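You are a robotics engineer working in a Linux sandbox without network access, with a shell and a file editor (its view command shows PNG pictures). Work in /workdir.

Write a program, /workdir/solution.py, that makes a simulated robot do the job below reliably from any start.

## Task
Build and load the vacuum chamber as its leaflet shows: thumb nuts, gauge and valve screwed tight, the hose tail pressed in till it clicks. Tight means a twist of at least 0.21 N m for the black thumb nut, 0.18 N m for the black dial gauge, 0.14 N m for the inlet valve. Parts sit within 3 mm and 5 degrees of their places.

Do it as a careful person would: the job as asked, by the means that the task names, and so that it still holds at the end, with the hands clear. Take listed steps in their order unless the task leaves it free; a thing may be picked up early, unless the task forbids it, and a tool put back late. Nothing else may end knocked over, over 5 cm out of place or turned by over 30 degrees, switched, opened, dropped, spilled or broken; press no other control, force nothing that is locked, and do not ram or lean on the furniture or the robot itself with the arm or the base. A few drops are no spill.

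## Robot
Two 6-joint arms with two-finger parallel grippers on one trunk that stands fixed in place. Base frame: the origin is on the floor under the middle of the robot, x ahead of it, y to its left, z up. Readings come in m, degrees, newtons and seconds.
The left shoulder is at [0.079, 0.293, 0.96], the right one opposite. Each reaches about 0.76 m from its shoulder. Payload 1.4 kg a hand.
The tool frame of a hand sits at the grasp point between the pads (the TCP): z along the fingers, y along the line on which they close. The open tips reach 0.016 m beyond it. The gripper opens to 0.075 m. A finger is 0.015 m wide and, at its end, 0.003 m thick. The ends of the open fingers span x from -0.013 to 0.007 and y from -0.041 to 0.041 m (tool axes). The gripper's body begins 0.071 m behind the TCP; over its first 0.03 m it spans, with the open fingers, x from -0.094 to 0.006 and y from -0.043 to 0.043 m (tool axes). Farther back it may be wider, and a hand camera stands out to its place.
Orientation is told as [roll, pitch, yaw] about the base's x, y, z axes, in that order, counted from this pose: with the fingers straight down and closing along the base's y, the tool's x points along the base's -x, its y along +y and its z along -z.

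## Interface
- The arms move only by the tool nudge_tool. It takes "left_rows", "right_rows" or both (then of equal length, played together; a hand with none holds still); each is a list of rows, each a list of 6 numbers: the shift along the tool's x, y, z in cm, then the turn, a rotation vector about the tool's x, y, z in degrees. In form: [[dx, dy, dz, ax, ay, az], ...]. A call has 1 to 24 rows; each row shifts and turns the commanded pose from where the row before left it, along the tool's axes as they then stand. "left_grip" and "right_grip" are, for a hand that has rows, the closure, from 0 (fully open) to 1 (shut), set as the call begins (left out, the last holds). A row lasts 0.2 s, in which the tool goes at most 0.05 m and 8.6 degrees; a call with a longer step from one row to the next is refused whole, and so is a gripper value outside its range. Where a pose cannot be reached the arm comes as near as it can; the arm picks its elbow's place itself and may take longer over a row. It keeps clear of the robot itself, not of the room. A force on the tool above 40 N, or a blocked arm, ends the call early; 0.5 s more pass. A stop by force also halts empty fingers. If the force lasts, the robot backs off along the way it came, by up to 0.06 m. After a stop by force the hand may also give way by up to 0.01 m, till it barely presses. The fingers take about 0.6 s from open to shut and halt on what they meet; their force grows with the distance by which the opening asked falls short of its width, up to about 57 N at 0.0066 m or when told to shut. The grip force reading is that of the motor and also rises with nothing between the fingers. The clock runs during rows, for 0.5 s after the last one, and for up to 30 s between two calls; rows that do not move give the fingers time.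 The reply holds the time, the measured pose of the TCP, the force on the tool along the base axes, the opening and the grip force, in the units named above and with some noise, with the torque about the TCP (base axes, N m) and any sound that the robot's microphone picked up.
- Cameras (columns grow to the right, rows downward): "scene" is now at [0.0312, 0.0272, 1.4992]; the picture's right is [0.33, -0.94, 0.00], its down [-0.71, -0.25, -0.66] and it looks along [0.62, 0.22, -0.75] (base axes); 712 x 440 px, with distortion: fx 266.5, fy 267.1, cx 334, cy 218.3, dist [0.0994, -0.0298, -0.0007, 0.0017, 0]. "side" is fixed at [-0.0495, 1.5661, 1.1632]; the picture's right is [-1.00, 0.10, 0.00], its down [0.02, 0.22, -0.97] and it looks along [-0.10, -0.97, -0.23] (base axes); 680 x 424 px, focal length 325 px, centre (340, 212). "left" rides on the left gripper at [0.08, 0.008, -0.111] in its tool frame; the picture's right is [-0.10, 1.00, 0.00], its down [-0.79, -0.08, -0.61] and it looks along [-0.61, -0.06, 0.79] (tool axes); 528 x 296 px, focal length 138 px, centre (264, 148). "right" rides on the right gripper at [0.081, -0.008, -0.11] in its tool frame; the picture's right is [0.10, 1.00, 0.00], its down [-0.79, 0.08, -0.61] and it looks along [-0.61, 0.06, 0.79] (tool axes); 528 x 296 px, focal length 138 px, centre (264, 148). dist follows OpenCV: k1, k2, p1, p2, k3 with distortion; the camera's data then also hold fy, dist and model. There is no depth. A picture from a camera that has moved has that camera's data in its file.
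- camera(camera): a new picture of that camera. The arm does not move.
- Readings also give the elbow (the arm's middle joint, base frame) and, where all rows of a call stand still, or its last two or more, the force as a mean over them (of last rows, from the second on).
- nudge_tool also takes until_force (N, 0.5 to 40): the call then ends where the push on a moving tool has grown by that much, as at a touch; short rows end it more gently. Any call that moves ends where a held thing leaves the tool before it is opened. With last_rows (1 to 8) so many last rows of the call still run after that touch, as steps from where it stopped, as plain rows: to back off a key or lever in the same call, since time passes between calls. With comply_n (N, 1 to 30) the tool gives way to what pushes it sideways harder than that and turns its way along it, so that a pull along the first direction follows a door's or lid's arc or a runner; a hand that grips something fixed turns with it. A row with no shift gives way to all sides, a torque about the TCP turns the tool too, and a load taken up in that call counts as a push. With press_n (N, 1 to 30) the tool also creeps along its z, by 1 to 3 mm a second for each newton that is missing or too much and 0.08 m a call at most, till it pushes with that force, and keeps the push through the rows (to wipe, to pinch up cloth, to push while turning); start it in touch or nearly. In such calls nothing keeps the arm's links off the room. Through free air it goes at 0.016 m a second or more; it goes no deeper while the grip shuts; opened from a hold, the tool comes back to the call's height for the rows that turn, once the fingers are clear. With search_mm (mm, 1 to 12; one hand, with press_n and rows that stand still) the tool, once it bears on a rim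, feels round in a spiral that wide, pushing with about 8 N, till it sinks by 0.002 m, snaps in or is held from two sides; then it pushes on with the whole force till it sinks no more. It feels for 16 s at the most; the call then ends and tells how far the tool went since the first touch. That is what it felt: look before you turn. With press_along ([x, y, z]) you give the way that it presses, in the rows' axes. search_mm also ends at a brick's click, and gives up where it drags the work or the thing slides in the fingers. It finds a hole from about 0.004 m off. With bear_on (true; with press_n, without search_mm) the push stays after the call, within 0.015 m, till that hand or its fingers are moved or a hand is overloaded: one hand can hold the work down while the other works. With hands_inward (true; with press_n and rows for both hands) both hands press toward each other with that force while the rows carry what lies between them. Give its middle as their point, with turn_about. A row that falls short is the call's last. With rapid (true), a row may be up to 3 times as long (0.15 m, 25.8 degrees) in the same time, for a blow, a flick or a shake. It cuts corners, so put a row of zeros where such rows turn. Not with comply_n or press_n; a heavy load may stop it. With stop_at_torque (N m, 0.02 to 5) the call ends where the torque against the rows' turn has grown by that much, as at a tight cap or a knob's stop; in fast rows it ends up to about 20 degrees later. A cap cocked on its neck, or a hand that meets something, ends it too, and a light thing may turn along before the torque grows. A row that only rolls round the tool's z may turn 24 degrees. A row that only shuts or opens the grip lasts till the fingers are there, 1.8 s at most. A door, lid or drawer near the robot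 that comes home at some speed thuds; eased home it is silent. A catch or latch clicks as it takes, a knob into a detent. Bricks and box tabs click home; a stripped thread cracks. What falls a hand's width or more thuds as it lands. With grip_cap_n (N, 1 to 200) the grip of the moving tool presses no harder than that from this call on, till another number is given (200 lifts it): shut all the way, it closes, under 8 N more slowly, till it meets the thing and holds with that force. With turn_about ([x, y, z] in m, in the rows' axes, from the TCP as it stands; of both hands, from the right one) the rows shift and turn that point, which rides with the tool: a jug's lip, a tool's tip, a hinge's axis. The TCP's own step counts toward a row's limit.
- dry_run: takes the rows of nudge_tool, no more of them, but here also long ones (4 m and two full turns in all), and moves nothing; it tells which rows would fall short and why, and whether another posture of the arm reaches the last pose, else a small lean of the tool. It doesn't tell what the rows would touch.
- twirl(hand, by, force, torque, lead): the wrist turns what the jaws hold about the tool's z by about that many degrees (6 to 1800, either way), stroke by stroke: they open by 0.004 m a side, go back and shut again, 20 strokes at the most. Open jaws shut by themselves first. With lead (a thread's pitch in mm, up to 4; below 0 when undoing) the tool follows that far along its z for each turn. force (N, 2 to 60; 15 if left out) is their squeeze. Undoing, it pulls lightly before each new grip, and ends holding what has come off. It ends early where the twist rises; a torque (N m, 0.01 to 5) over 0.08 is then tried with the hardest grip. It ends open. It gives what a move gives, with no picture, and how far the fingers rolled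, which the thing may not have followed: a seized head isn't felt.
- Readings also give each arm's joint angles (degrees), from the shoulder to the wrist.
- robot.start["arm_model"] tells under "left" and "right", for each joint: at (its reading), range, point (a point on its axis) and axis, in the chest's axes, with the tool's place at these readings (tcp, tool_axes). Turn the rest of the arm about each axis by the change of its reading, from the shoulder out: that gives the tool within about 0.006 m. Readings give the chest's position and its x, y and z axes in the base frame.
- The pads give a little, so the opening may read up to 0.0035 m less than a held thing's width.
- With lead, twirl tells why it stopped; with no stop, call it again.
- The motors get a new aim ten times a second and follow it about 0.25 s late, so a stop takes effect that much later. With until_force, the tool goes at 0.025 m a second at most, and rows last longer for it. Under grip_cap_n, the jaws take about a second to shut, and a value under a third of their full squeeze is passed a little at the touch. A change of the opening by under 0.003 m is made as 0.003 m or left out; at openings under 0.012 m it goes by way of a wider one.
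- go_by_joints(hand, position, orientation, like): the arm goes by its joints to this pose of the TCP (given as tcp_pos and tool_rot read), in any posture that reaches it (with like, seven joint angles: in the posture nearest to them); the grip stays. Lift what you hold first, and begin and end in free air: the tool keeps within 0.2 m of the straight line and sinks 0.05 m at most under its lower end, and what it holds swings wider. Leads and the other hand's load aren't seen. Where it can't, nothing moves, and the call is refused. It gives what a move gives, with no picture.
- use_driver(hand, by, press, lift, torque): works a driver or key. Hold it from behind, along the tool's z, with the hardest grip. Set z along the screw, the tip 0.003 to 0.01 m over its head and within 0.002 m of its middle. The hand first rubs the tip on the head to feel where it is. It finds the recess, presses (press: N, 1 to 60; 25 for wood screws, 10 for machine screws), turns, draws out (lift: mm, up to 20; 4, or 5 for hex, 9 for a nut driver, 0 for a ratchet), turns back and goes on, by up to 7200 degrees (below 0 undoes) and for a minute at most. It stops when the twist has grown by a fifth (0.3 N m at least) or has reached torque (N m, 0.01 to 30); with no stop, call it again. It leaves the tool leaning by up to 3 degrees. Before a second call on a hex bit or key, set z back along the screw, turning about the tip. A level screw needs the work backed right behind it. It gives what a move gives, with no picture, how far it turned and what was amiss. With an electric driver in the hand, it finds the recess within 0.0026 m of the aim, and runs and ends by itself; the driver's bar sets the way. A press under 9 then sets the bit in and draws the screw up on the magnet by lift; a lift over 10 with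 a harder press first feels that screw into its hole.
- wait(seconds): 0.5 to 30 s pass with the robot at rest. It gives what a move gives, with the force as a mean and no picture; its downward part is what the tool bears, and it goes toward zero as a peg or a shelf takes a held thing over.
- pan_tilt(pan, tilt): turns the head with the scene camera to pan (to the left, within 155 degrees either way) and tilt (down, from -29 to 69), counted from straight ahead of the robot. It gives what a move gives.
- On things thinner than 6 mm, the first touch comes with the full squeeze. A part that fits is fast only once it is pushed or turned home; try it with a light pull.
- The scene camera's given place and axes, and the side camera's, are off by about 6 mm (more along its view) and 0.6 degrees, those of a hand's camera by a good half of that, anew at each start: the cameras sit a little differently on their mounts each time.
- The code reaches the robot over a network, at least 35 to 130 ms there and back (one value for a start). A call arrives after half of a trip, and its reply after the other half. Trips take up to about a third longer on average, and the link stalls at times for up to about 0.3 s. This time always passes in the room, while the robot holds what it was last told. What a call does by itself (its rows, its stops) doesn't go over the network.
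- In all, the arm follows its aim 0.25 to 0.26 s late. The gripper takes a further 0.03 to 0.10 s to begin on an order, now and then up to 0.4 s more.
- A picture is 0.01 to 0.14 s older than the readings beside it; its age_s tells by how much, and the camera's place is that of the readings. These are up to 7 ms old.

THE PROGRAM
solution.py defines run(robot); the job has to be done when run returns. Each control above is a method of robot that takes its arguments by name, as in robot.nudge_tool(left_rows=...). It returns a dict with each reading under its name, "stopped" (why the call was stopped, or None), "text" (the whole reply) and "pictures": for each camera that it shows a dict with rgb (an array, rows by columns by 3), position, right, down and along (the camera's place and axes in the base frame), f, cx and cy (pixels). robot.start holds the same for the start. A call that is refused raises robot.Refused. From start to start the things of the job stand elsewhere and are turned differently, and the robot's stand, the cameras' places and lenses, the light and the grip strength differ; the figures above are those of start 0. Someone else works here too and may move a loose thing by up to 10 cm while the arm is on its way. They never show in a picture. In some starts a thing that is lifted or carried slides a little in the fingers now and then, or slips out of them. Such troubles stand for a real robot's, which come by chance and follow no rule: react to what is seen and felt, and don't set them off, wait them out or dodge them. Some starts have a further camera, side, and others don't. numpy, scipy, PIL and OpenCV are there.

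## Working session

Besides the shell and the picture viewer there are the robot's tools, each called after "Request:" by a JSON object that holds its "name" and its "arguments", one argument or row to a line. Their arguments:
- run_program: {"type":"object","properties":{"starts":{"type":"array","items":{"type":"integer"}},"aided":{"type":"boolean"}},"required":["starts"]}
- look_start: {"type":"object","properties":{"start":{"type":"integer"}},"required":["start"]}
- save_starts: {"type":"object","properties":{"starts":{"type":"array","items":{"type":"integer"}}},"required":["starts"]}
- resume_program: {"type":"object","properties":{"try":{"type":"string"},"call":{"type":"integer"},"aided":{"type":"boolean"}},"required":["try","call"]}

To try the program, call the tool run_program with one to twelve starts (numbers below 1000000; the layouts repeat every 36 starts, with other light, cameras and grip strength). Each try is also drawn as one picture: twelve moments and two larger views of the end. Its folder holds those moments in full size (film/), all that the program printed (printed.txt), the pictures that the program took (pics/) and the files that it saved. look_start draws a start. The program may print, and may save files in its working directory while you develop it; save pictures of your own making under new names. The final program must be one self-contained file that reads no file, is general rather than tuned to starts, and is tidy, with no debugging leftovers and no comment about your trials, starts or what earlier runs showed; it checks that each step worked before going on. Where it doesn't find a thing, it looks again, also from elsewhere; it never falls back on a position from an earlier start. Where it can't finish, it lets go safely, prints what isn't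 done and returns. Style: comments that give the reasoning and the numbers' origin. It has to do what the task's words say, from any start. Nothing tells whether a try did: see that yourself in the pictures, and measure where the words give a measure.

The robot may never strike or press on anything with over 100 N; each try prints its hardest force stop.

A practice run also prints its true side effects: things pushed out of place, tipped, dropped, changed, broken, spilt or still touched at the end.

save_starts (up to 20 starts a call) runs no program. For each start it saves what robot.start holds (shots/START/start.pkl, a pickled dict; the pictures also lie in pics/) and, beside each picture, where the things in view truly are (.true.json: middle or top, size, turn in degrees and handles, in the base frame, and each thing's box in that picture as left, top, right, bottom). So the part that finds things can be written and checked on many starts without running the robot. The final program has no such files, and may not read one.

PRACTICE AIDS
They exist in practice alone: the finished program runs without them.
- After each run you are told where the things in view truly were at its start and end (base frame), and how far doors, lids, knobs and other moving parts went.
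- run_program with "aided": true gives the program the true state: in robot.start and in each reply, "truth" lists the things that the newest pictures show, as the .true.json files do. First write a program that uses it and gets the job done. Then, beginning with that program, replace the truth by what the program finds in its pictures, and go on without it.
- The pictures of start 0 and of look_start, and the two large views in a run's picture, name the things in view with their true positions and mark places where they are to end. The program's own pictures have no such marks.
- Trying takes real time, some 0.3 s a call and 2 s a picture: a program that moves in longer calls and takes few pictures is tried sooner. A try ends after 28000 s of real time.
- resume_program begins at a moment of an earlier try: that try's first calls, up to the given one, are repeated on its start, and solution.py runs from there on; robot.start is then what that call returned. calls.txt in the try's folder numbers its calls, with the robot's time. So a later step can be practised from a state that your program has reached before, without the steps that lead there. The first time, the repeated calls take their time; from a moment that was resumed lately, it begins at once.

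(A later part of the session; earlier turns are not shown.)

```bash
cd /workdir && cat src/h_planning.py src/i_cell.py src/j_grips.py
```

```text
# ---------------------------------------------------------------------------
# Keeping clear. An arm is a cloud of balls (x, y, z, radius); the robot itself keeps
# clear only of its own body.
# ---------------------------------------------------------------------------

def finger_balls():
    """One finger with its pad at y = 0: a wedge, narrow at the tip. Rows: z, back edge's x, thickness."""
    balls = []
    for z, back, thick in ((14, -6, 3), (10.5, -9.5, 3.4), (6, -13.5, 4), (0, -19, 4.8), (-8, -26, 6), (-17, -34, 9),
                           (-28, -45, 14), (-42, -60, 20), (-57, -94, 26)):
        r = thick / 2
        count = int((FINGER_FRONT - back - thick) / max(1.7 * r, 4)) + 2
        balls += [(x, r, z, r) for x in np.linspace(back + r, FINGER_FRONT - r, count)]
    return np.array(balls)


FINGER_BALLS = finger_balls()


def hand_balls(sign, opening):
    fingers = FINGER_BALLS + [0, opening / MM / 2, 0, 0]
    plate = [(x, y, -80, 14) for x in np.linspace(-82, -6, 5) for y in (-31, -10.5, 10.5, 31)]
    motor = [(-44, 0, z, 31) for z in (-110, -135, -160, -185)] + [(-82, 0, -102, 14)]
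    camera = [(x, sign * x / 10, -120, 7) for x in range(-10, 75, 10)] + [(87, 8.5 * sign, -119, 17)]
    return np.vstack([fingers, fingers * [1, -1, 1, 1], plate, motor, camera]) * MM


def arm_balls(arm, q, opening):
    """Middles (..., n, 3) and radii for joint angles q: the links, the hand, then what it holds."""
    T, points, axes = arm.chain.frames(q)
    hand = hand_balls(arm.chain.sign, opening)
    if arm.held:
        hand = np.vstack([hand, np.insert(apply(arm.in_hand, arm.held.corners), 3, 0, axis=1)])
    shoulder, elbow, knuckle, wrist = (points[..., k, :] for k in (1, 2, 3, 4))
    out = arm.chain.sign * axes[..., 4, :]
    links = [wrist + 0.06 * out, knuckle + 0.04 * out] + [
        a + share * (b - a) for a, b in ((knuckle, elbow), (elbow, shoulder)) for share in (0, 0.2, 0.4, 0.6)]
    middles = np.concatenate([np.stack(links, -2),
                              hand[:, :3] @ np.swapaxes(T[..., :3, :3], -1, -2) + T[..., None, :3, 3]], -2)
    return middles, np.r_[np.full(len(links), 0.045), hand[:, 3]]


LINK_BALLS = 10
TRUNK = [box((-100, 150), (-440, 440), (780, 865)), Round(40, (865, 1600))]


class Space:
    """What one arm has to keep clear of: the table, the trunk, the things, and the other arm in some postures."""

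    def __init__(self, arm, things, other=None, postures=None):
        self.arm, self.things, self.other = arm, list(things) + [Thing("trunk", np.eye(4), TRUNK)], None
        if other:
            middles, radii = arm_balls(other, np.array([other.q] if postures is None else postures), other.opening)
            kept = (radii > 4 * MM) | (np.arange(len(radii)) % 4 == 0)
            self.other = middles[:, kept].reshape(-1, 3), np.tile(radii[kept], len(middles))

    def gaps(self, q, opening, far=0.03):
        """Each ball's gap to the nearest obstacle, up to `far`."""
        middles, radii = arm_balls(self.arm, q, opening)
        points, radii = middles.reshape(-1, 3), np.broadcast_to(radii, middles.shape[:-1]).ravel()
        gap = np.minimum(points[:, 2] - TABLE - radii, far)
        for thing in self.things:
            reach = apply(thing.T, thing.corners)
            near = np.all((points > reach.min(0) - (far + radii)[:, None])
                          & (points < reach.max(0) + (far + radii)[:, None]), 1)
            if near.any():
                gap[near] = np.minimum(gap[near], thing.distance(points[near], far + radii[near]) - radii[near])
        if self.other:
            near = (((radii > 4 * MM) | (np.arange(len(radii)) % middles.shape[-2] % 4 == 0))
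                    & np.all((points > self.other[0].min(0) - 0.15) & (points < self.other[0].max(0) + 0.15), 1))
            # The robot's own guard bends a move that brings the arms within a few centimetres.
            between = (cdist(points[near], self.other[0]) - self.other[1]).min(1) - radii[near] - 0.025
            gap[near] = np.minimum(gap[near], between)
        return gap.reshape(middles.shape[:-1])

    def clearance(self, q, opening):
        return self.gaps(q, opening).min(-1)

    def crowding(self, q, opening):
        """0 with room all round; grows as the links, the fingertips or the rest of the hand come near things."""
        hand = hand_balls(self.arm.chain.sign, opening)
        back = np.r_[np.full(LINK_BALLS, 0.3), norm(hand[:, [0, 2]] - [0, 0.015])]
        gaps = self.gaps(q, opening)[..., :len(back)]
        share = np.clip(gaps / np.minimum(2 * MM + 0.11 * back, 0.025), 0.01, 1)
        return sum(1 / share[..., (back >= low) & (back < high)].min(-1) - 1
                   for low, high in ((0, 0.02), (0.02, 0.06), (0.06, 0.29), (0.29, 1)))

    def leg(self, a, b):
        count = int(np.abs((b - a) * [0.6, 0.6, 0.5, 0.3, 0.2, 0.15]).sum() / 0.015) + 2
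        return np.linspace(a, b, count)

    def route(self, start, goal, opening, margin=0.018):
        """Joint angles from start to goal with `margin` all round; near its ends, with what these have."""
        ends = self.chain_points(np.array([start, goal]))
        at_ends = self.gaps(np.array([start, goal]), opening) - 1.5 * MM

        def clear(a, b):
            path = self.leg(a, b)
            gone = norm(self.chain_points(path)[:, None] - ends).max(-1)
            wanted = np.minimum((at_ends + 0.15 * gone[..., None]).min(1), margin)
            return np.all(self.gaps(path, opening) >= wanted)

        def taut(corners):
            for _ in range(24):  # cut corners, so that a load is carried no higher than it has to be
                k, (back, on) = random.integers(1, len(corners) - 1), random.uniform(0.15, 1, 2)
                cut = [corners[k] + share * (corners[k + way] - corners[k]) for way, share in ((-1, back), (1, on))]
                if clear(*cut):
                    corners[k:k + 1] = cut
            return np.vstack([self.leg(a, b) for a, b in zip(corners, corners[1:])])

        if clear(start, goal):
            return self.leg(start, goal)
        random = np.random.default_rng(0)
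        trees = [[start]], [[goal]]
        for attempt in range(400):
            tree, other = trees[attempt % 2], trees[1 - attempt % 2]
            branch = tree[0] if attempt < 40 else tree[random.integers(len(tree))]
            via = self.higher(branch[-1], other[0][0], random)
            if via is not None and clear(branch[-1], via):
                tree.append(branch + [via])
                for far_branch in sorted(other, key=lambda b: len(b) + norm(b[-1] - via))[:4]:
                    if clear(via, far_branch[-1]):
                        return taut((tree[-1] + far_branch[::-1])[::1 - 2 * (attempt % 2)])
        raise Failed(f"no clear way for the {self.arm.side} arm")

    def chain_points(self, q):
        T = self.arm.chain.tool(q)
        return np.stack([T[..., :3, 3], T[..., :3, :3] @ np.array([0.087, 0, -0.119]) + T[..., :3, 3]], -2)

    def higher(self, q, toward, random):
        """A random posture above q; the hand tips outward where it has to, to get that high."""
        chain = self.arm.chain
        if random.random() < 0.4:
            q = q + random.uniform(0, 0.6) * (toward - q) + random.normal(0, 8 * DEG, 6)
        T = chain.tool(q)
        out = unit((T[:3, 3] - chain.root) * [1, 1, 0])
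        by = random.uniform(0.03, 0.2) * EZ - random.uniform(0, 0.12) * out * (random.random() < 0.4)
        for tip in np.arange(0, 50, 10) * DEG:
            via = chain.solve(pose(turn(tip * np.cross(out, EZ)) @ T[:3, :3], T[:3, 3] + by))
            if self.arm.room(via) > 2 * DEG:
                return via
        return None


# ---------------------------------------------------------------------------
# The robot at its table: looking, getting about, and keeping track of the things.
# ---------------------------------------------------------------------------

# Places for the left hand's camera, mirrored for the right: TCP, then heading, lean and roll in degrees.
# They differ in every joint, so that each joint's offset shows, and stay 7 cm over the rods.
SURVEY = [((0.30, 0.42, 0.99), 5, 10, 0), ((0.47, 0.44, 0.98), -20, 30, 15), ((0.50, 0.22, 0.98), -25, 28, -20),
          ((0.36, 0.22, 0.98), -55, 20, -35), ((0.33, 0.13, 0.99), 10, 20, 25), ((0.45, 0.05, 0.99), -35, 42, 0),
          ((0.27, 0.26, 0.97), -30, 5, 10)]
PARKED = ((0.24, 0.56, 1.06), 55, 25, 0)  # out of the head camera's way
WORKSPACE = (0.15, -0.45), (0.92, 0.72)
HEAD_TURNS = [(4, 55), (22, 50), (-16, 50)]  # pan and tilt; the first shows the whole workspace
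COUNTS = {"nut": 3}


class Cell:
    def __init__(self, robot):
        self.link = Link(robot)
        self.arms = [Arm(self.link, side) for side in ("left", "right")]
        self.things, self.gains, self.head_error = [], {}, np.eye(4)
        self.front = self.left_end = None  # the table's edges

    def all(self, kind):
        return [thing for thing in self.things if thing.kind == kind]

    def one(self, kind):
        return self.all(kind)[0]

    def other(self, arm):
        return self.arms[arm is self.arms[0]]

    def standing(self, but=()):
        return [t for t in self.things if t not in but and all(t is not arm.held for arm in self.arms)]

    # ----- getting about

    def posture(self, arm, place):
        at, *angles = place
        heading, lean, roll = np.array(angles) * DEG * [arm.chain.sign, 1, arm.chain.sign]
        return arm.chain.solve(pose(hand_axes(heading, lean, roll), np.array(at) * [1, arm.chain.sign, 1]))

    def go(self, arm, q, pace=0.03, may_park=True):
        try:
            path = Space(arm, self.standing(), self.other(arm)).route(arm.q, q, arm.opening)
        except Failed:
            if not may_park:
                raise
            self.park(self.other(arm))
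            return self.go(arm, q, pace, False)
        arm.follow(arm.timed(path, pace))

    def park(self, arm):
        q = self.posture(arm, PARKED)
        if norm(q - arm.q) > 10 * DEG:
            self.go(arm, q, 0.035, False)

    def make_room(self, arm, postures):
        """Park the other arm if it stands near these postures."""
        other = self.other(arm)
        if Space(other, [], arm, postures).clearance(other.q, other.opening) < 0.012:
            self.park(other)

    # ----- looking

    def look(self, arm=None):
        """A picture from a hand's camera, or else from the head's."""
        if arm:
            view = arm.look()
        else:
            view = View(self.link.call("camera", camera="scene")["pictures"]["scene"])
            view.T = view.T @ self.head_error
        view.balance(self.gains.get(arm.side if arm else "scene", np.ones(3)))
        view.hands = [(hand_solids(a.opening, a.chain.sign), a.tool) for a in self.arms if a is not arm]
        return view

    def look_over(self, turn_number=0):
        for arm in self.arms:
            if not arm.held:
                self.park(arm)
        pan, tilt = HEAD_TURNS[turn_number]
        self.link.call("pan_tilt", pan=pan, tilt=tilt)
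        return self.look()

    def lookouts(self):
        """Ever new pictures of the table: from the head, then from the hands."""
        for turn_number in range(len(HEAD_TURNS)):
            yield self.look_over(turn_number)
        for arm in self.arms:
            if not arm.held:
                for place in SURVEY[1:6:2]:
                    self.go(arm, self.posture(arm, place), 0.035)
                    yield self.look(arm)

    def locate(self, thing):
        """Find a part that has been moved or has fallen."""
        known = [t for t in self.standing([thing]) if t.solids]
        for view in self.lookouts():
            for fit in search([view], thing.kind, *WORKSPACE, known):
                note("  located", thing.kind, fmt(fit.T), fit.match)  #dev
                thing.T = fit.T
                return
        raise Failed(f"the {thing.kind} is not to be found")

    def hiding(self, *but):
        """The things that may stand between a camera and a part."""
        for arm in self.arms:
            if arm.held:
                arm.held.T = arm.tool @ arm.in_hand
        return [(t.solids, t.T) for t in self.things if t not in but and t.solids
                and any(norm(t.T[:2, 3] - b.T[:2, 3]) < 0.2 for b in but)]

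    # ----- the first look round

    def survey(self):
        # Until the things are found, all up to the rods' height counts as taken.
        self.things = [Thing("unknown", np.eye(4), [box((170, 900), (-900, 900), (700, 915))])]
        views = [self.look_over()]
        for arm in self.arms:
            for place in SURVEY:
                self.go(arm, self.posture(arm, place), 0.035)
                views.append(self.look(arm))
            self.park(arm)
        for arm in (None, *self.arms):
            own = [view for view in views if view.arm is arm]
            gains = wood_gains(own, grid(np.arange(0.36, 0.66, 0.01), np.arange(-0.1, 0.5, 0.01), TABLE))
            self.gains[arm.side if arm else "scene"] = gains
            for view in own:
                view.balance(gains)
        calibration = Calibration(self.arms, views)
        self.head_error = calibration.head_error
        self.find_parts(views)
        level = [thing for thing in self.things if thing.kind not in ("tube", "tray")]
        calibration.level(level, [TABLE + PAINT[thing.kind][0] * MM for thing in level])
        self.head_error = calibration.head_error
        for thing in self.things:
            T = flat(*thing.T[:2, 3], TABLE + PAINT[thing.kind][0] * MM, yaw_of(thing.T))
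            thing.T = Fit(nearest_views(views, T), thing.solids, T, (6, 6, 0.3, 0.05, 0.05, 3), self.hiding(thing),
                          reaches=(5, 4, 3, 2, 1.5, 1.5)).T
        tray, gasket = self.one("tray"), self.one("black gasket")
        for kind, at in TRAY_PLACES:
            self.things.append(Thing(kind, tray.T @ pose(at=np.array(at) * MM)))
            self.things[-1].on_tray = True
        self.things += [Thing("battens", flat(*gasket.T[:2, 3], TABLE)), Thing("clutter", tray.T)]
        self.front, self.left_end = table_edges(views[0])
        self.survey_views = views  #dev

    def find_parts(self, views):
        found = []
        for kind in PAINT:
            count = COUNTS.get(kind, 1)
            fits = search(views, kind, *WORKSPACE, found, count)
            for turn_number in range(1, len(HEAD_TURNS)):
                if len(fits) < count:
                    fits = search([self.look_over(turn_number)] + views[1:], kind, *WORKSPACE, found, count)
            for view in views[1:]:
                if len(fits) < count:
                    fits += search([view] + [v for v in views if v is not view], kind, *WORKSPACE,
                                   found + [Thing(kind, fit.T) for fit in fits], count - len(fits))
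            if len(fits) < count:
                raise Failed(f"the {kind} was not found")
            found += [Thing(kind, fit.T) for fit in fits]
        self.things = found


# ---------------------------------------------------------------------------
# Grips. The fingers always close level; the hand may lean about that line, which
# lengthens its reach. About 20 degrees suits the slant of the fingertips best.
# ---------------------------------------------------------------------------

PAD = np.array([(x, 0, z) for z in np.arange(-15, 16.1, 0.5) for x in np.arange(-9, 6.1, 0.5)
                if x > -6 - 1.1 * (16 - z)]) * MM
LEANS = np.array([0, 6, 12, 18, 24, 30, 36, 42, 47, 52]) * DEG
BOTH_WAYS = (0, 180)

# kind: [(where on the part, directions of closing, width there, height of the fingertips and of the
#         top of the faces they grip, how much worse this grip is than the best)], in mm and degrees
PINCHES = {
    "base": [(45 * np.array([np.cos(a * DEG), np.sin(a * DEG)]), (a, a + 180), 2.6, 14.5, 25.6, 0)
             for a in range(0, 360, 10)],
    "black gasket": [((54.2, 0), BOTH_WAYS, 11.3, -1.5, 4, 0)],
    "red gasket": [((53.3, 0), BOTH_WAYS, 13, 2, 10, 0)],
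    "tube": [((51.4, 0), BOTH_WAYS, 5.2, 88, 110, 0)],
    "cradle": [((x, 0), (90,), 30, 10, 20, abs(x) / 20) for x in (-20, 0, 20)],
    "blank": [((0, 0), (0,), 20, 58, 80, 0)],
    "sinker": [((0, 0), (90,), 30, 3, 12, 0)] + [((0, 0), range(0, 180, 15), 13, 14, 24, 1)],
    "lid": [(at, range(30, 360, 60), 26, 8, 16, 0) for at in PORTS.values()],
    "washer": [((0, 0), (0,), 22, -3.5, 2, 0)],
    "nut": [((0, 0), (0,), 30, 2.5, 15, 0)],
    "ring": [((0, 0), (0,), 20, -1.5, 3, 0)],
    "valve": [((0, 0), range(0, 360, 15), 19, 31.5, 43.7, 0)],
    "gauge": [((0, 0), (90, 270), 22, 40, 62, 0)],
    "tail": [((0, 0), (0,), 8, 10.5, 30, 0)],
}
SIDE_ROOM = 8 * MM  # between each open finger and the part


class Grip:
    """The tool's pose T in a part's axes, with the pads' touching part centred on `at`."""

    def __init__(self, at, across, lean, width, tip, top, cost=0.0):
        R = hand_axes(across - np.pi / 2, lean)
        pad = PAD @ R.T
        height = tip * MM - pad[:, 2].min()
        touching = pad[pad[:, 2] + height < top * MM].mean(0)
        self.T = pose(R, np.r_[np.array(at) * MM - touching[:2], height])
        self.lean, self.width, self.tip = lean, width * MM, tip * MM
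        self.cost = cost + abs(lean - 20 * DEG) / (30 * DEG)


def grips_for(kind):
    return [Grip(at, across * DEG, lean, *rest) for at, directions, *rest in PINCHES[kind]
            for across in directions for lean in LEANS]


def upright_ways(arm, poses, rise):
    """Joint angles (..., 5, 6) along the straight way up from tool poses."""
    poses = np.repeat(poses[..., None, :, :], 5, -3)
    poses[..., 2, 3] += rise * np.array([0, 0.2, 0.45, 0.7, 1])
    return arm.chain.solve(poses)


def way_costs(space, poses, rise, opening):
    """How poor each tool pose is, with the way up from it: inf if it is unreachable or in something."""
    q = upright_ways(space.arm, poses, rise)
    room = space.arm.room(q).min(-1)
    costs = np.full(room.shape, np.inf)
    able = np.argwhere(room > 1.5 * DEG)
    for first in range(0, len(able), 100):
        some = tuple(able[first:first + 100].T)
        crowding = space.crowding(q[some], opening).max(-1)
        # The wrist's sideways joint is best near its middle: there its small steps move the tip level.
        sideways = (q[some][:, 0, 4] - 90 * DEG) / (35 * DEG)
        costs[some] = np.where(crowding < 12, crowding + 8 * DEG / room[some] + sideways ** 2, np.inf)
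    return costs


class Plan:
    """Which arm takes a part with which grip, and the part's turn about its own axis at each end."""

    def __init__(self, cost, arm=None, grip=None, yaws=None):
        self.cost, self.arm, self.grip, self.yaws = cost, arm, grip, yaws


def best_plan(arms, thing, ends, grips=None):
    """`ends` are (part's pose, the turns allowed there, rise, room beside the fingers, things around)."""
    grips = grips or grips_for(thing.kind)
    best = Plan(np.inf)
    for arm, width in itertools.product(arms, {grip.width for grip in grips}):
        some = [grip for grip in grips if grip.width == width]
        costs, chosen = np.array([grip.cost for grip in some]), []
        for T, yaws, rise, side_room, things in ends:
            live = costs < best.cost
            poses = np.array([T @ flat(yaw=yaw) for yaw in yaws]) @ np.array([grip.T for grip in some])[:, None]
            each = np.full(poses.shape[:2], np.inf)
            each[live] = way_costs(Space(arm, things), poses[live], rise, width + 2 * side_room)
            costs, chosen = costs + each.min(1), chosen + [np.asarray(yaws)[each.argmin(1)]]
        if costs.min() < best.cost:
            best = Plan(costs.min(), arm, some[costs.argmin()], [yaws[costs.argmin()] for yaws in chosen])
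    return best
```

```bash
cd /workdir && cat src/k_handling.py dev/t5.py dev/common.py dev/tail.py
```

```text
# ---------------------------------------------------------------------------
# Handling: taking a part, bringing it over its place under both hands' cameras, setting it in.
# ---------------------------------------------------------------------------

SQUEEZE = {"ring": 8, "washer": 40, "cradle": 20, "black gasket": 20, "red gasket": 20, "blank": 25, "nut": 25,
           "sinker": 35, "gauge": 35, "valve": 35, "tube": 45}  # N; the rest take the full grip
HOVER = 13 * MM
HIDDEN = ("washer", "ring", "nut")  # from the side, a finger covers these


def lifted(T, by):
    return shifted(T, by * EZ)


def nearest_turn(T, like, symmetry):
    """T turned about its own axis, as its symmetry allows, to lie as near as it can to `like`."""
    angle = yaw_of(inverse(T) @ like)
    return T @ flat(yaw=angle - (wrapped(angle, 2 * np.pi / symmetry) if symmetry else 0))


class Moved(Failed):
    """A part was found some way from where the plan had it."""


class Handling(Cell):
    def fit(self, views, thing, spread, T=None, reaches=(4, 3, 2, 1.5, 1.5), start=None):
        return Fit(views, thing.solids, thing.T if T is None else T, spread, self.hiding(thing), reaches, start)

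    def sight(self, view, thing, doubt, turns=(0,), rise=1.2):
        """The best fit of a standing part that may lie up to `doubt` from its place, and turned."""
        trials, others = [], self.hiding(thing)
        for angle in turns:
            T = flat(*thing.T[:3, 3], angle) @ pose(thing.T[:3, :3])
            outline = Outline(view, thing.solids, T, others)
            if len(outline.at) > 5:
                shift, merit = outline.best_slide(T, doubt)
                trials.append((merit, shifted(T, shift)))
        starts = [T for _, T in sorted(trials, key=lambda trial: -trial[0])[:3]] + [thing.T]
        return max((self.fit([view], thing, (5, 5, rise, rise / 3, rise / 3, 5), T, (3, 3, 2, 1.5, 1.5))
                    for T in starts), key=lambda fit: fit.match)

    def set_pose(self, thing, T):
        """Take over a part's place and yaw, for it and all that is built on it or lies on it."""
        change = flat(*T[:2, 3], 0, yaw_of(T)) @ inverse(flat(*thing.T[:2, 3], 0, yaw_of(thing.T)))
        for other in self.things:
            if other is thing or (other.fitted and thing.kind == "base"):
                other.T = change @ other.T

    def find_again(self, thing, arm, doubt=8 * MM):
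        """Look at a standing part from nearby; returns its fitted pose."""
        view, correction = self.look(arm), np.eye(4)
        if thing.on_tray:  # a small part's own outline tells its distance poorly
            correction = self.anchored(view, [self.one("tray")] + [t for t in self.things if t.on_tray])
        fit = self.sight(view, thing, doubt, rise=0.1 if thing.on_tray else 1.2)
        note("  sight", thing.kind, (fit.T[:3, 3] - thing.T[:3, 3]) * 1000, wrapped(yaw_of(fit.T) - yaw_of(thing.T)) / DEG, fit.match, fit.seen)  #dev
        if fit.match < 0.35:
            raise Failed(f"the {thing.kind} is not where it was")
        self.set_pose(thing, fit.T)
        return inverse(correction) @ fit.T

    def reach_for(self, arm, thing, grip, yaw, rise, side_room=SIDE_ROOM):
        """Bring the open fingers round a part."""
        held_at = flat(yaw=yaw) @ grip.T
        way = upright_ways(arm, thing.T @ held_at, rise)
        self.make_room(arm, way)
        arm.set_opening(grip.width + 2 * side_room)
        self.go(arm, way[-1])
        T = self.find_again(thing, arm, 25 * MM if thing.kind in PAINT else 10 * MM)
        frame = inverse(held_at) @ pose(at=held_at[:3, 3])  # level, at the TCP
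        arm.move(arm.hover(frame, T @ held_at @ frame, 10 * MM), 0.012)
        T = self.find_again(thing, arm)
        goal = flat(*T[:3, 3], yaw_of(T)) @ held_at @ frame
        arm.trim(frame, goal, 0.8 * MM)
        arm.sink(np.zeros(3), goal[2, 3])
        note("  at grasp", (arm.tool[:3, 3] - goal[:3, 3]) * 1000, turn_vector(arm.tool @ frame @ inverse(goal)) / DEG)  #dev
        return flat(*T[:3, 3], yaw_of(T)) @ flat(yaw=yaw)

    def close_on(self, arm, thing, grip):
        arm.grip(0, 7, grip_cap_n=SQUEEZE.get(thing.kind, 200))
        note("  opening", arm.opening * 1000, arm.reading("finger_force"))  #dev
        # The pads give by up to 3.5 mm; a curved wall reads 2 mm thicker than it is.
        if not max(grip.width - 4 * MM, 1 * MM) < arm.opening < grip.width + 4 * MM:
            raise Failed(f"the fingers closed to {arm.opening / MM:.1f} mm on the {thing.kind}")

    def take(self, plan, thing, rise):
        arm, grip = plan.arm, plan.grip
        T = self.reach_for(arm, thing, grip, plan.yaws[0], rise)
        before = arm.tool
        self.close_on(arm, thing, grip)
        # The closing fingers centre the part between them.
        in_hand = inverse(before) @ T
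        in_hand[1, 3] = inverse(grip.T)[1, 3]
        arm.held, arm.in_hand, arm.as_taken, arm.grasp, thing.on_tray = thing, in_hand, in_hand, grip, False
        arm.rise(rise)
        self.check_hold(arm, [self.look(arm)], anew=True)
        arm.as_taken = arm.in_hand

    def check_hold(self, arm, views, correction=np.eye(4), anew=False):
        """See how the part sits in the fingers. Between the pads it can only slide, and swing about the line of grip."""
        thing, tool = arm.held, correction @ arm.tool
        if arm.opening < max(1 * MM, arm.grasp.width - 5 * MM):
            raise Failed(f"the {thing.kind} has left the fingers")
        pads = inverse(arm.as_taken) @ pose(hand_axes(0, arm.grasp.lean).T, (0, 0, 10 * MM))
        to_part = np.kron(np.eye(2), pads[:3, :3])
        to_part[:3, 3:] = np.cross(pads[:3, 3], pads[:3, :3].T).T
        spread = to_part * np.array([1.0, 0.5, 1.0, 0.7, 2.5 if anew else 5, 0.7]) * np.repeat([MM, DEG], 3)
        fit = self.fit(views, thing, spread @ spread.T, tool @ arm.as_taken, start=tool @ arm.in_hand)
        change = inverse(pads) @ inverse(tool @ arm.as_taken) @ fit.T @ pads  #dev
        note("    held", change[:3, 3] * 1000, turn_vector(change) / DEG, fit.match, fit.seen, arm.opening * 1000)  #dev
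        if fit.match < 0.25:
            raise Failed(f"the {thing.kind} is not seen in the fingers")
        # Against the steel lid a single picture is faint: it has to speak clearly for a change.
        kept = self.fit(views, thing, [0.01] * 6, tool @ arm.in_hand, (1.5,))
        note("      kept", kept.match)  #dev
        if anew or len(views) > 1 or fit.match > kept.match + 0.15:
            arm.in_hand = inverse(tool) @ fit.T

    # ----- the other hand as a second eye

    def watch(self, worker, postures, points):
        """Put the other hand's camera where it sees these points well, across the worker's line of sight."""
        arm, random, count = self.other(worker), np.random.default_rng(0), 6000
        middle = points.mean(0)
        around_z, up, far, aside, lean, roll = random.uniform(
            [-180 * DEG, 10 * DEG, 0.10, -60 * DEG, 20 * DEG, -25 * DEG],
            [180 * DEG, 50 * DEG, 0.32, 60 * DEG, 85 * DEG, 25 * DEG], (count, 6)).T
        poses = np.tile(np.eye(4), (count, 1, 1))
        poses[:, :3, :3] = about(2, around_z + np.pi + aside) @ about(1, -lean) @ about(2, roll) @ FINGERS_DOWN
        poses[:, :3, 3] = (middle + far[:, None] * (about(2, around_z) @ about(1, -up))[..., 0]
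                           - poses[:, :3, :3] @ arm.mount[:3, 3])
        q = np.vstack([arm.q, arm.chain.solve(poses)])
        stay = np.arange(len(q)) == 0
        able = arm.room(q) > 3 * DEG
        q, stay = q[able], stay[able]
        cameras = arm.chain.tool(q) @ arm.mount
        seen = (points - cameras[:, None, :3, 3]) @ cameras[:, :3, :3]
        slopes = seen[..., :2] / np.maximum(seen[..., 2:], 0.01)
        # The picture spans slopes of 1.9 by 1.07; its own fingers fill the half with y over 0.
        inside = (np.abs(slopes[..., 0]) < 1.7) & (slopes[..., 1] > -0.98) & (slopes[..., 1] < -0.08)
        sight, own_sight = (unit(middle - T[..., :3, 3]) for T in (cameras, worker.chain.tool(postures[0]) @ worker.mount))
        merit = inside.mean(1) ** 2 * norm(np.cross(sight, own_sight)) / (norm(seen.mean(1)) + 0.05) * (1 + 0.3 * stay)
        some = np.argsort(-merit)[:500]
        some = some[Space(arm, self.standing(), worker, postures).clearance(q[some], arm.opening) > 0.015][:80]
        tool = worker.chain.tool(postures[0])
        hiding = [(hand_solids(worker.opening, worker.chain.sign), tool)] + [
            (t.solids, t.T) for t in self.standing() if t.kind in ("base", "lid", "gauge", "valve", "blank", "sinker")
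            and norm(t.T[:2, 3] - middle[:2]) < 0.25]
        for k in some:
            shown = np.ones(len(points), bool)
            for solids, T in hiding:
                there, eye = apply(inverse(T), points), apply(inverse(T), cameras[k, :3, 3])
                for solid in solids:
                    shown &= solid.clear or ~solid.hides(there, eye)
            merit[k] *= shown.mean()
        for k in sorted(some, key=lambda k: -merit[k])[:5]:
            try:
                note("  watch", merit[k], stay[k], (cameras[k, :3, 3] - middle) * 1000)  #dev
                return stay[k] or self.go(arm, q[k], may_park=False)
            except Failed:
                continue

    def anchored(self, view, anchors=None):
        """Correct a view's pose so that it shows the chamber, or these things, as known; returns the correction."""
        anchors = anchors or [self.one("base")] + [lid for lid in self.all("lid") if lid.fitted]
        base = anchors[0]
        solids = [solid.moved(inverse(base.T) @ t.T) for t in anchors for solid in t.solids]
        start, others, fits = inverse(view.arm.corrections.get(base.kind, np.eye(4))) @ base.T, self.hiding(*anchors), []
        for reaches in ((5, 4, 3, 2, 1.5, 1.5), (3, 2, 1.5, 1.5)):
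            fits.append(Fit([view], solids, base.T, (3, 3, 3, 0.5, 0.5, 0.5), others, reaches, start))
            start = pose(base.T[:3, :3], fits[0].T[:3, 3])  # the shiny rods can hold a fit at a wrong turn
        fit = max(fits, key=lambda fit: fit.match)
        correction = view.arm.corrections[base.kind] = base.T @ inverse(fit.T) if fit.match > 0.3 else np.eye(4)
        note("    anchor", view.arm.side, (fit.T[:3, 3] - base.T[:3, 3]) * 1000, turn_vector(fit.T @ inverse(base.T)) / DEG, fit.match, fit.seen)  #dev
        view.T = correction @ view.T
        return correction

    def sight_seat(self, arm, seat, views):
        """See how the held part and its seat lie; returns the seat's mouth as the arm reads it."""
        thing, target, base = arm.held, seat.target, self.one("base")
        correction = [self.anchored(view) for view in views][0]
        if target is not base:
            others = self.hiding(target, *[t for t in (base, self.one("lid")) if target.kind in ("rod", "port")])
            fit = Fit(views, target.solids, seat.expected, np.array([1, 1, 0.5, 0.3, 0.3, 1]) * len(views) / 2, others,
                      (2.5, 2, 1.5, 1.5))
            note("    target", (fit.T[:3, 3] - seat.expected[:3, 3]) * 1000, fit.match, fit.seen)  #dev
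            target.T = fit.T if fit.match > 0.3 and fit.seen > 0.6 else target.T
        self.check_hold(arm, views, correction)
        mouth = inverse(correction) @ lifted(target.T @ seat.at, seat.entry)
        return nearest_turn(mouth, arm.tool @ arm.in_hand, thing.symmetry if seat.lever else 0)

    def eyes_on(self, arm):
        return [self.look(a) for a in (arm, self.other(arm))[:1 if arm.held.kind in HIDDEN else 2]]

    def line_up(self, arm, seat):
        """Bring the held part to a few millimetres over its seat's mouth, and return that."""
        sunk = False
        for _ in range(6):
            mouth = self.sight_seat(arm, seat, self.eyes_on(arm))
            miss = arm.landing_miss(arm.in_hand, mouth)
            above = (arm.tool @ arm.in_hand)[2, 3] - mouth[2, 3]
            landed = arm.chain.tool(arm.swung(arm.q, arm.in_hand[:3, 3], mouth[2, 3])) @ arm.in_hand
            askew = tilt_of(inverse(mouth) @ landed)
            note("    miss", miss[:2] * 1000, miss[2] / DEG, "askew", askew / DEG, "above", above * 1000)  #dev
            if norm(miss[:2]) > 6 * MM or abs(miss[2]) > 3 * DEG or askew > 2.5 * DEG or above < 0.5 * MM:
                arm.move(arm.hover(arm.in_hand, mouth, HOVER), 0.004)
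            elif sunk and norm(miss * [1, 1, seat.lever]) < 2 * MM:
                break
            arm.trim(arm.in_hand, mouth, 0.7 * MM, seat.lever)
            arm.sink(arm.in_hand[:3, 3], mouth[2, 3] + 4.5 * MM)
            sunk = True
        return mouth

    # ----- setting in and letting go

    def feel_in(self, arm, seat, mouth, pecks=16):
        """Sink the part into the mouth. While it stands on the rim, peck where the hole most likely is.

        The hole is sought among guesses (x, y, z, yaw). The cameras place it to about 0.4 mm, now and then to 1;
        a single camera is less sure along its line of sight, and there the rim's height tells how far off it was.
        """
        point, depth = arm.in_hand[:3, 3], min(7 * MM, seat.entry - seat.drop)
        random, scale, count = np.random.default_rng(0), np.array([1, 1, seat.lever]), 900
        sight = unit(mouth[:3, 3] - (arm.tool @ arm.mount)[:3, 3]) * (2.0 if arm.held.kind in HIDDEN else 0.5)
        guesses = (random.normal(size=(count, 4)) * random.choice([0.4, 0.4, 1.0], (count, 1))
                   + np.outer(random.normal(size=count), np.r_[sight, 0])) * MM
        holes, rims = guesses[:, [0, 1, 3]] * [1, 1, 0.6 * (seat.lever > 0)], []
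        odds, near = np.ones(count), np.exp(-cdist(holes, holes, "sqeuclidean") / (2 * seat.play ** 2))
        arm.trim(arm.in_hand, mouth, max(0.3 * MM, seat.play / 3), seat.lever)
        arm.sink(point, mouth[2, 3] - 5 * MM, 0)
        for _ in range(pecks):
            for _ in range(3):
                under = mouth[2, 3] - (arm.tool @ arm.in_hand)[2, 3]
                rim = np.median(rims) if rims else 0.3 * MM
                if under < rim - (0.7 * MM if rims else 2 * MM):  # it has not come down that far
                    arm.friction[1, 0] += 0.3 * DEG
                elif under < rim + 1 * MM or under > 0.65 * depth:
                    break
                arm.sink(point, mouth[2, 3] - depth - 2 * MM, 0)
            under = mouth[2, 3] - (arm.tool @ arm.in_hand)[2, 3]
            at = -arm.landing_miss(arm.in_hand, mouth) * scale
            note("    under", under * 1000, "at", at * 1000, ((arm.tool @ arm.in_hand) - mouth)[:2, 3] * 1000)  #dev
            if under > 0.65 * depth:
                return True
            rims.append(under)
            odds *= 1 - 0.8 * np.exp(-(norm(holes - at) / seat.play) ** 4)
            # The wrist and the pads give by about 0.4 mm under a peck.
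            level = np.exp(-0.5 * ((np.median(rims[:3]) - 0.3 * MM + guesses[:, 2]) / (0.5 * MM)) ** 2) + 1e-3
            step = holes[np.argmax(near @ (odds * level))] - at
            arm.jog(arm.in_hand, step / np.maximum(scale, 1e-6), seat.lever, 0.2 * MM, mouth[2, 3] - under - 4.5 * MM)
        return False

    def set_in(self, arm, seat):
        for _ in range(3):
            mouth = self.line_up(arm, seat)
            checkpoint(self, "lined up " + arm.held.kind)  #dev
            if self.feel_in(arm, seat, mouth):
                break
            arm.move(arm.hover(arm.in_hand, mouth, HOVER), 0.004)
        else:
            raise Failed(f"the {arm.held.kind} does not go into its seat")
        goal = lifted(mouth, -seat.entry)
        if seat.entry - seat.drop > 4 * MM:
            down = None if seat.drop else np.r_[-2 * EZ, 0, 0, 0]
            arm.move(lifted(goal, seat.drop) @ inverse(arm.in_hand), 0.003, push=down, at=arm.in_hand[:3, 3])
            note("    down", ((arm.tool @ arm.in_hand)[:3, 3] - goal[:3, 3]) * 1000, turn_vector(arm.tool @ arm.in_hand @ inverse(goal)) / DEG)  #dev
        return goal

    def let_go(self, arm, T, rise, side_room):
        thing, width = arm.held, arm.grasp.width
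        arm.rest()
        arm.grip(width + 2 * side_room, 4)
        thing.T, arm.held = T, None
        arm.rise(rise)

    def fetch(self, thing, seat):
        place = seat.target.T @ seat.at
        plan = best_plan(self.arms, thing, [
            (thing.T, thing.yaws(), seat.lift, SIDE_ROOM, self.standing()),
            (lifted(place, seat.drop), thing.yaws(), seat.rise - seat.drop, seat.side_room, self.standing([thing]))])
        if not plan.arm:
            raise Failed(f"no way to bring the {thing.kind} to its place")
        arm = plan.arm
        note("PLAN", thing.kind, arm.side, plan.cost, plan.grip.lean / DEG, np.array(plan.yaws) / DEG)  #dev
        self.take(plan, thing, seat.lift)
        checkpoint(self, "took " + thing.kind)  #dev
        mouth = lifted(place @ flat(yaw=plan.yaws[1]), seat.entry)
        way = upright_ways(arm, mouth @ inverse(arm.in_hand), seat.rise - seat.entry)
        self.make_room(arm, way)
        self.go(arm, way[-1], 0.02)
        if thing.kind not in HIDDEN:
            self.watch(arm, way, apply(mouth, thing.corners[::max(len(thing.corners) // 12, 1)] * [1, 1, 0.3]))
        mouth = self.sight_seat(arm, seat, [self.look(arm)])
        arm.move(arm.hover(arm.in_hand, mouth, HOVER), 0.006)
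        checkpoint(self, "over " + thing.kind)  #dev
        return arm

    def install(self, thing, seat, arm=None):
        arm = arm or self.fetch(thing, seat)
        goal = self.set_in(arm, seat)
        T = nearest_turn(seat.target.T @ seat.at, goal, thing.symmetry)
        self.let_go(arm, T, max(seat.rise - seat.drop, 0.03), seat.side_room)
        views = [self.look(arm), self.look(self.other(arm))]
        for view in views:
            self.anchored(view)
        fit = self.fit(views, thing, (3, 3, 3, 3, 3, 3))
        note("  SITS", thing.kind, (fit.T[:3, 3] - T[:3, 3]) * 1000, turn_vector(fit.T @ inverse(T)) / DEG, fit.match, fit.seen)  #dev
        thing.fitted = True
        checkpoint(self, "done " + thing.kind)  #dev


class Seat:
    """Where a part goes: `at` in the target's axes. Heights over that, in mm: `entry`, where it first meets
    what guides it; `rise`, from where it comes straight down; `drop`, where it is let go."""

    def __init__(self, target, at, entry, rise, play, lever=0, drop=0, lift=30, side_room=4):
        self.target, self.expected, self.at = target, target.T, pose(at=np.array(at) * MM)
        self.entry, self.rise, self.play, self.lever, self.drop, self.lift, self.side_room = (
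            np.array([entry, rise, play, lever, drop, lift, side_room]) * MM)
def trials(c,arm,seat,mouth,offs,tilt):
    pt=arm.in_hand[:3,3]; where=lambda: ((arm.tool@arm.in_hand)[:3,3]-mouth[:3,3])*1000
    centre=(arm.tool@arm.in_hand)[:2,3]; y=unit(arm.tool[:3,1]*[1,1,0]); far=np.cross(y,EZ); rim=mouth[2,3]
    rel=lambda: np.array([far,y,EZ])@((arm.tool@arm.in_hand)[:3,3]-np.r_[centre,rim])*1000
    for dx,dy in offs:
        arm.rest(); arm.rise(rim+.008-(arm.tool@arm.in_hand)[2,3])
        m=pose(turn(-tilt*DEG*y)@mouth[:3,:3],np.r_[centre,rim]+(dx*far+dy*y)*MM)
        arm.move(arm.hover(arm.in_hand,m,.011),.004); arm.trim(arm.in_hand,m,.4*MM); arm.sink(pt,rim+.003); arm.sink(pt,rim-.004,0); a=rel()
        arm.slide(pt,far*.005-.001*EZ,far*1.0-2*EZ); b=rel(); arm.sink(pt,rim-.009,0); d=rel()
        note('TRIAL',(dx,dy),a,b,d,'IN' if d[2]<-4.5 else 'no')
        c.check_hold(arm,[c.look(arm)])
    arm.rest(); arm.rise(rim+.012-(arm.tool@arm.in_hand)[2,3])
def tr(c,arm,kind):
    v=c.link.call('camera',camera=arm.side); p=(arm.tool@arm.in_hand)[:3,3]
    t=[t for t in v.get('truth',[]) if kind in t['name']]
    if t: t=min(t,key=lambda t:norm(np.array(t['centre'])-p)); note('   TRUTH',t['centre'],t['foot_top_z'],t['yaw'])
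def _t(robot):
    c=restore(Handling,robot); l,r=c.arms; base=c.one('base')
    for t in c.things: t.on_tray=t.kind in('washer','ring','gauge','valve','tail')
    retry(c,c.one('red gasket'),Seat(c.one('tube'),(0,0,104),6,50,1))
    retry(c,c.one('lid'),Seat(base,(0,0,131),29,45,.5,74))
    rods=lambda k:Thing('rod',base.T@pose(at=np.r_[RODS[k],ROD_TOP]*MM))
    for w,k in zip(c.all('washer'),(1,0,2)):
        seat=Seat(rods(k),(0,0,-23),23,45,.45,drop=4.5,lift=20); arm=retry(c,w,seat,True)
        if k==0:
            mouth=c.line_up(arm,seat)
            if c.feel_in(arm,seat,mouth): trials(c,arm,seat,mouth,[(-2.5,0),(-2.5,1),(-2.5,-1),(-1,1.5),(-4,-1.5)],7)
        c.install(w,seat,arm)
    nut=min(c.all('nut'),key=lambda n:norm(n.T[:2,3]-l.chain.root[:2])); seat=Seat(rods(1),(0,0,-21),21,45,.45)
    arm=retry(c,nut,seat,True); mouth=c.line_up(arm,seat); c.watch(arm,np.array([arm.q]),apply(mouth,nut.corners[::3])); o=c.other(arm)
    if not c.feel_in(arm,seat,mouth,12): return
    trials(c,arm,seat,mouth,[(-2.5,0),(-2.5,1),(-1.5,-1)],5)
    mouth=c.line_up(arm,seat)
    if not c.feel_in(arm,seat,mouth,12): return
    where=lambda: ((arm.tool@arm.in_hand)[:3,3]-mouth[:3,3])*1000
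    def st(s): note(s,where(),(arm.aim-arm.read())/DEG,arm.opening*1000,arm.reading('moment'),c.link.readings['clock']); tr(c,arm,'nut')
    down=np.array([[0,0,-3,0,0,0]]*2,float); at=arm.in_hand[:3,3]
    for d in (12,18,21): arm.move(lifted(mouth,-d*MM)@inverse(arm.in_hand),.003,push=down,at=at); st('down'); c.look(o)
    A=flat(*(arm.tool@arm.in_hand)[:3,3]); H=inverse(A)@arm.tool
    def path(a,b,dz=0):
        n=int(abs(b-a)/7)+2; return arm.chain.solve(np.array([A@flat(z=dz*k,yaw=(a+(b-a)*k)*DEG)@H for k in np.linspace(0,1,n)[1:]]))
    arm.follow(path(0,-60),push=down,at=at); st('cw'); c.look(o)
    if where()[2]>-8: return
    for k in range(14):
        A[2,3]=(arm.tool@arm.in_hand)[2,3]
        arm.rest(); arm.set_opening(.042); arm.follow(path(-60,60),wait=1); st('back')
        if k%3==0: c.look(o)
        arm.set_opening(0); arm.follow(path(60,-60,-.0005),push=down*.5,at=at,wait=4,grip_cap_n=12); st('turn')
run=guarded(_t)
def retry(c,thing,seat,stop=False):
    for k in range(3):
        try:
            arm=c.fetch(thing,seat); break
        except Failed as e:
            note('FAILED',e)
            for a in c.arms: a.held=None
            if thing.kind in PAINT: c.locate(thing)
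    if not stop: c.install(thing,seat,arm)
    return arm
import pickle, time, traceback, base64, zlib, io
np.set_printoptions(precision=2,suppress=True,linewidth=200)
LOG=[]; NOTES=[]; STATE=None; CALLS=[0]; T0=time.time()
def _slim(r):
    r={k:v for k,v in r.items() if k not in('arm_model',) and not (k=='text' and len(LOG)==0)}
    if r.get('pictures'): r['pictures']={c:{k:v for k,v in p.items() if k!='rgb'} for c,p in r['pictures'].items()}
    return r
def _call(self,name,**arguments):
    if not LOG: LOG.append(dict(name='start',n=CALLS[0],args={},reply=_slim(self.robot.start)))
    try: reply=getattr(self.robot,name)(**arguments)
    except self.robot.Refused as refusal:
        CALLS[0]+=1; note('REFUSED',name,str(refusal)[:200]); raise Failed(f"{name} was refused: {refusal}") from None
    CALLS[0]+=1; LOG.append(dict(name=name,n=CALLS[0],args=arguments,reply=_slim(reply),wall=time.time()-T0))
    extra=[l for l in reply.get('text','').split('\n') if l and not l.startswith(('clock','left_','right_','chest','head','left joints','right joints'))]
    if extra and name!='camera': note('   ~',' | '.join(extra)[:400])
    self.readings.update(reply); return reply
Link.call=_call
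def note(*a):
    NOTES.append(f'{CALLS[0]:4d} '+' '.join(f'{x:.2f}' if isinstance(x,float) else str(x) for x in a))
    with open('notes.txt','a') as f: f.write(NOTES[-1]+'\n')
def save_log(): pickle.dump(LOG,open('log.pkl','wb'))
def guarded(f):
    def run(robot):
        try: f(robot)
        except Exception: note(traceback.format_exc()); print(traceback.format_exc()[-700:])
        finally: note('wall',time.time()-T0,'cpu',time.process_time()); save_log()
    return run
ARM_DEFAULTS={"grasp":None,"corrections":{}}
def dump(cell):
    d={k:v for k,v in cell.__dict__.items() if k not in('link','arms','things','survey_views') and isinstance(v,(int,float,str,list,dict,tuple,np.ndarray,type(None)))}
    ix=lambda t: None if t is None else cell.things.index(t)
    return dict(cell=d,n=CALLS[0],readings=_slim(cell.link.readings),things=[{k:v for k,v in t.__dict__.items() if k not in('solids','body','corners','bounds','symmetry')} for t in cell.things],
        arms=[{**{k:v for k,v in a.__dict__.items() if k not in('link','chain','as_read','held','grasp')},'root':a.chain.root,'held':ix(a.held),'grasp':getattr(a,'grasp',None) and a.grasp.__dict__} for a in cell.arms])
def checkpoint(cell,label=''):
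    pickle.dump(dump(cell),open(f'state_{CALLS[0]}.pkl','wb')); note('CHECKPOINT',label,'wall',round(time.time()-T0),'clock',cell.link.readings.get('clock')); save_log()
def undump(cls,robot,d):
    cell=cls.__new__(cls); cell.__dict__.update(d['cell']); cell.link=Link(robot); cell.link.readings={**d['readings'],**cell.link.readings}; CALLS[0]=d['n']; cell.things=[]; cell.arms=[]
    for t in d['things']: cell.things.append(Thing(t['kind'],t['T'])); cell.things[-1].__dict__.update(t)
    for a in d['arms']:
        a=dict(a); arm=Arm.__new__(Arm); arm.link=cell.link; arm.chain=Chain(a['side']); arm.as_read=Chain(a['side']); arm.chain.root=a.pop('root'); arm.__dict__.update(copy.deepcopy(ARM_DEFAULTS)); arm.__dict__.update(a)
        arm.held=None if a['held'] is None else cell.things[a['held']]
        if a['grasp']: arm.grasp=Grip.__new__(Grip); arm.grasp.__dict__.update(a['grasp'])
        cell.arms.append(arm)
    return cell
def restore(cls,robot):
    return undump(cls,robot,pickle.loads(zlib.decompress(base64.b64decode(STATE)))) if STATE else None
def fmt(T): return f'{np.round(T[:3,3]*1000,1)} yaw {yaw_of(T)/DEG:.1f} tilt {tilt_of(T)/DEG:.1f}'
```

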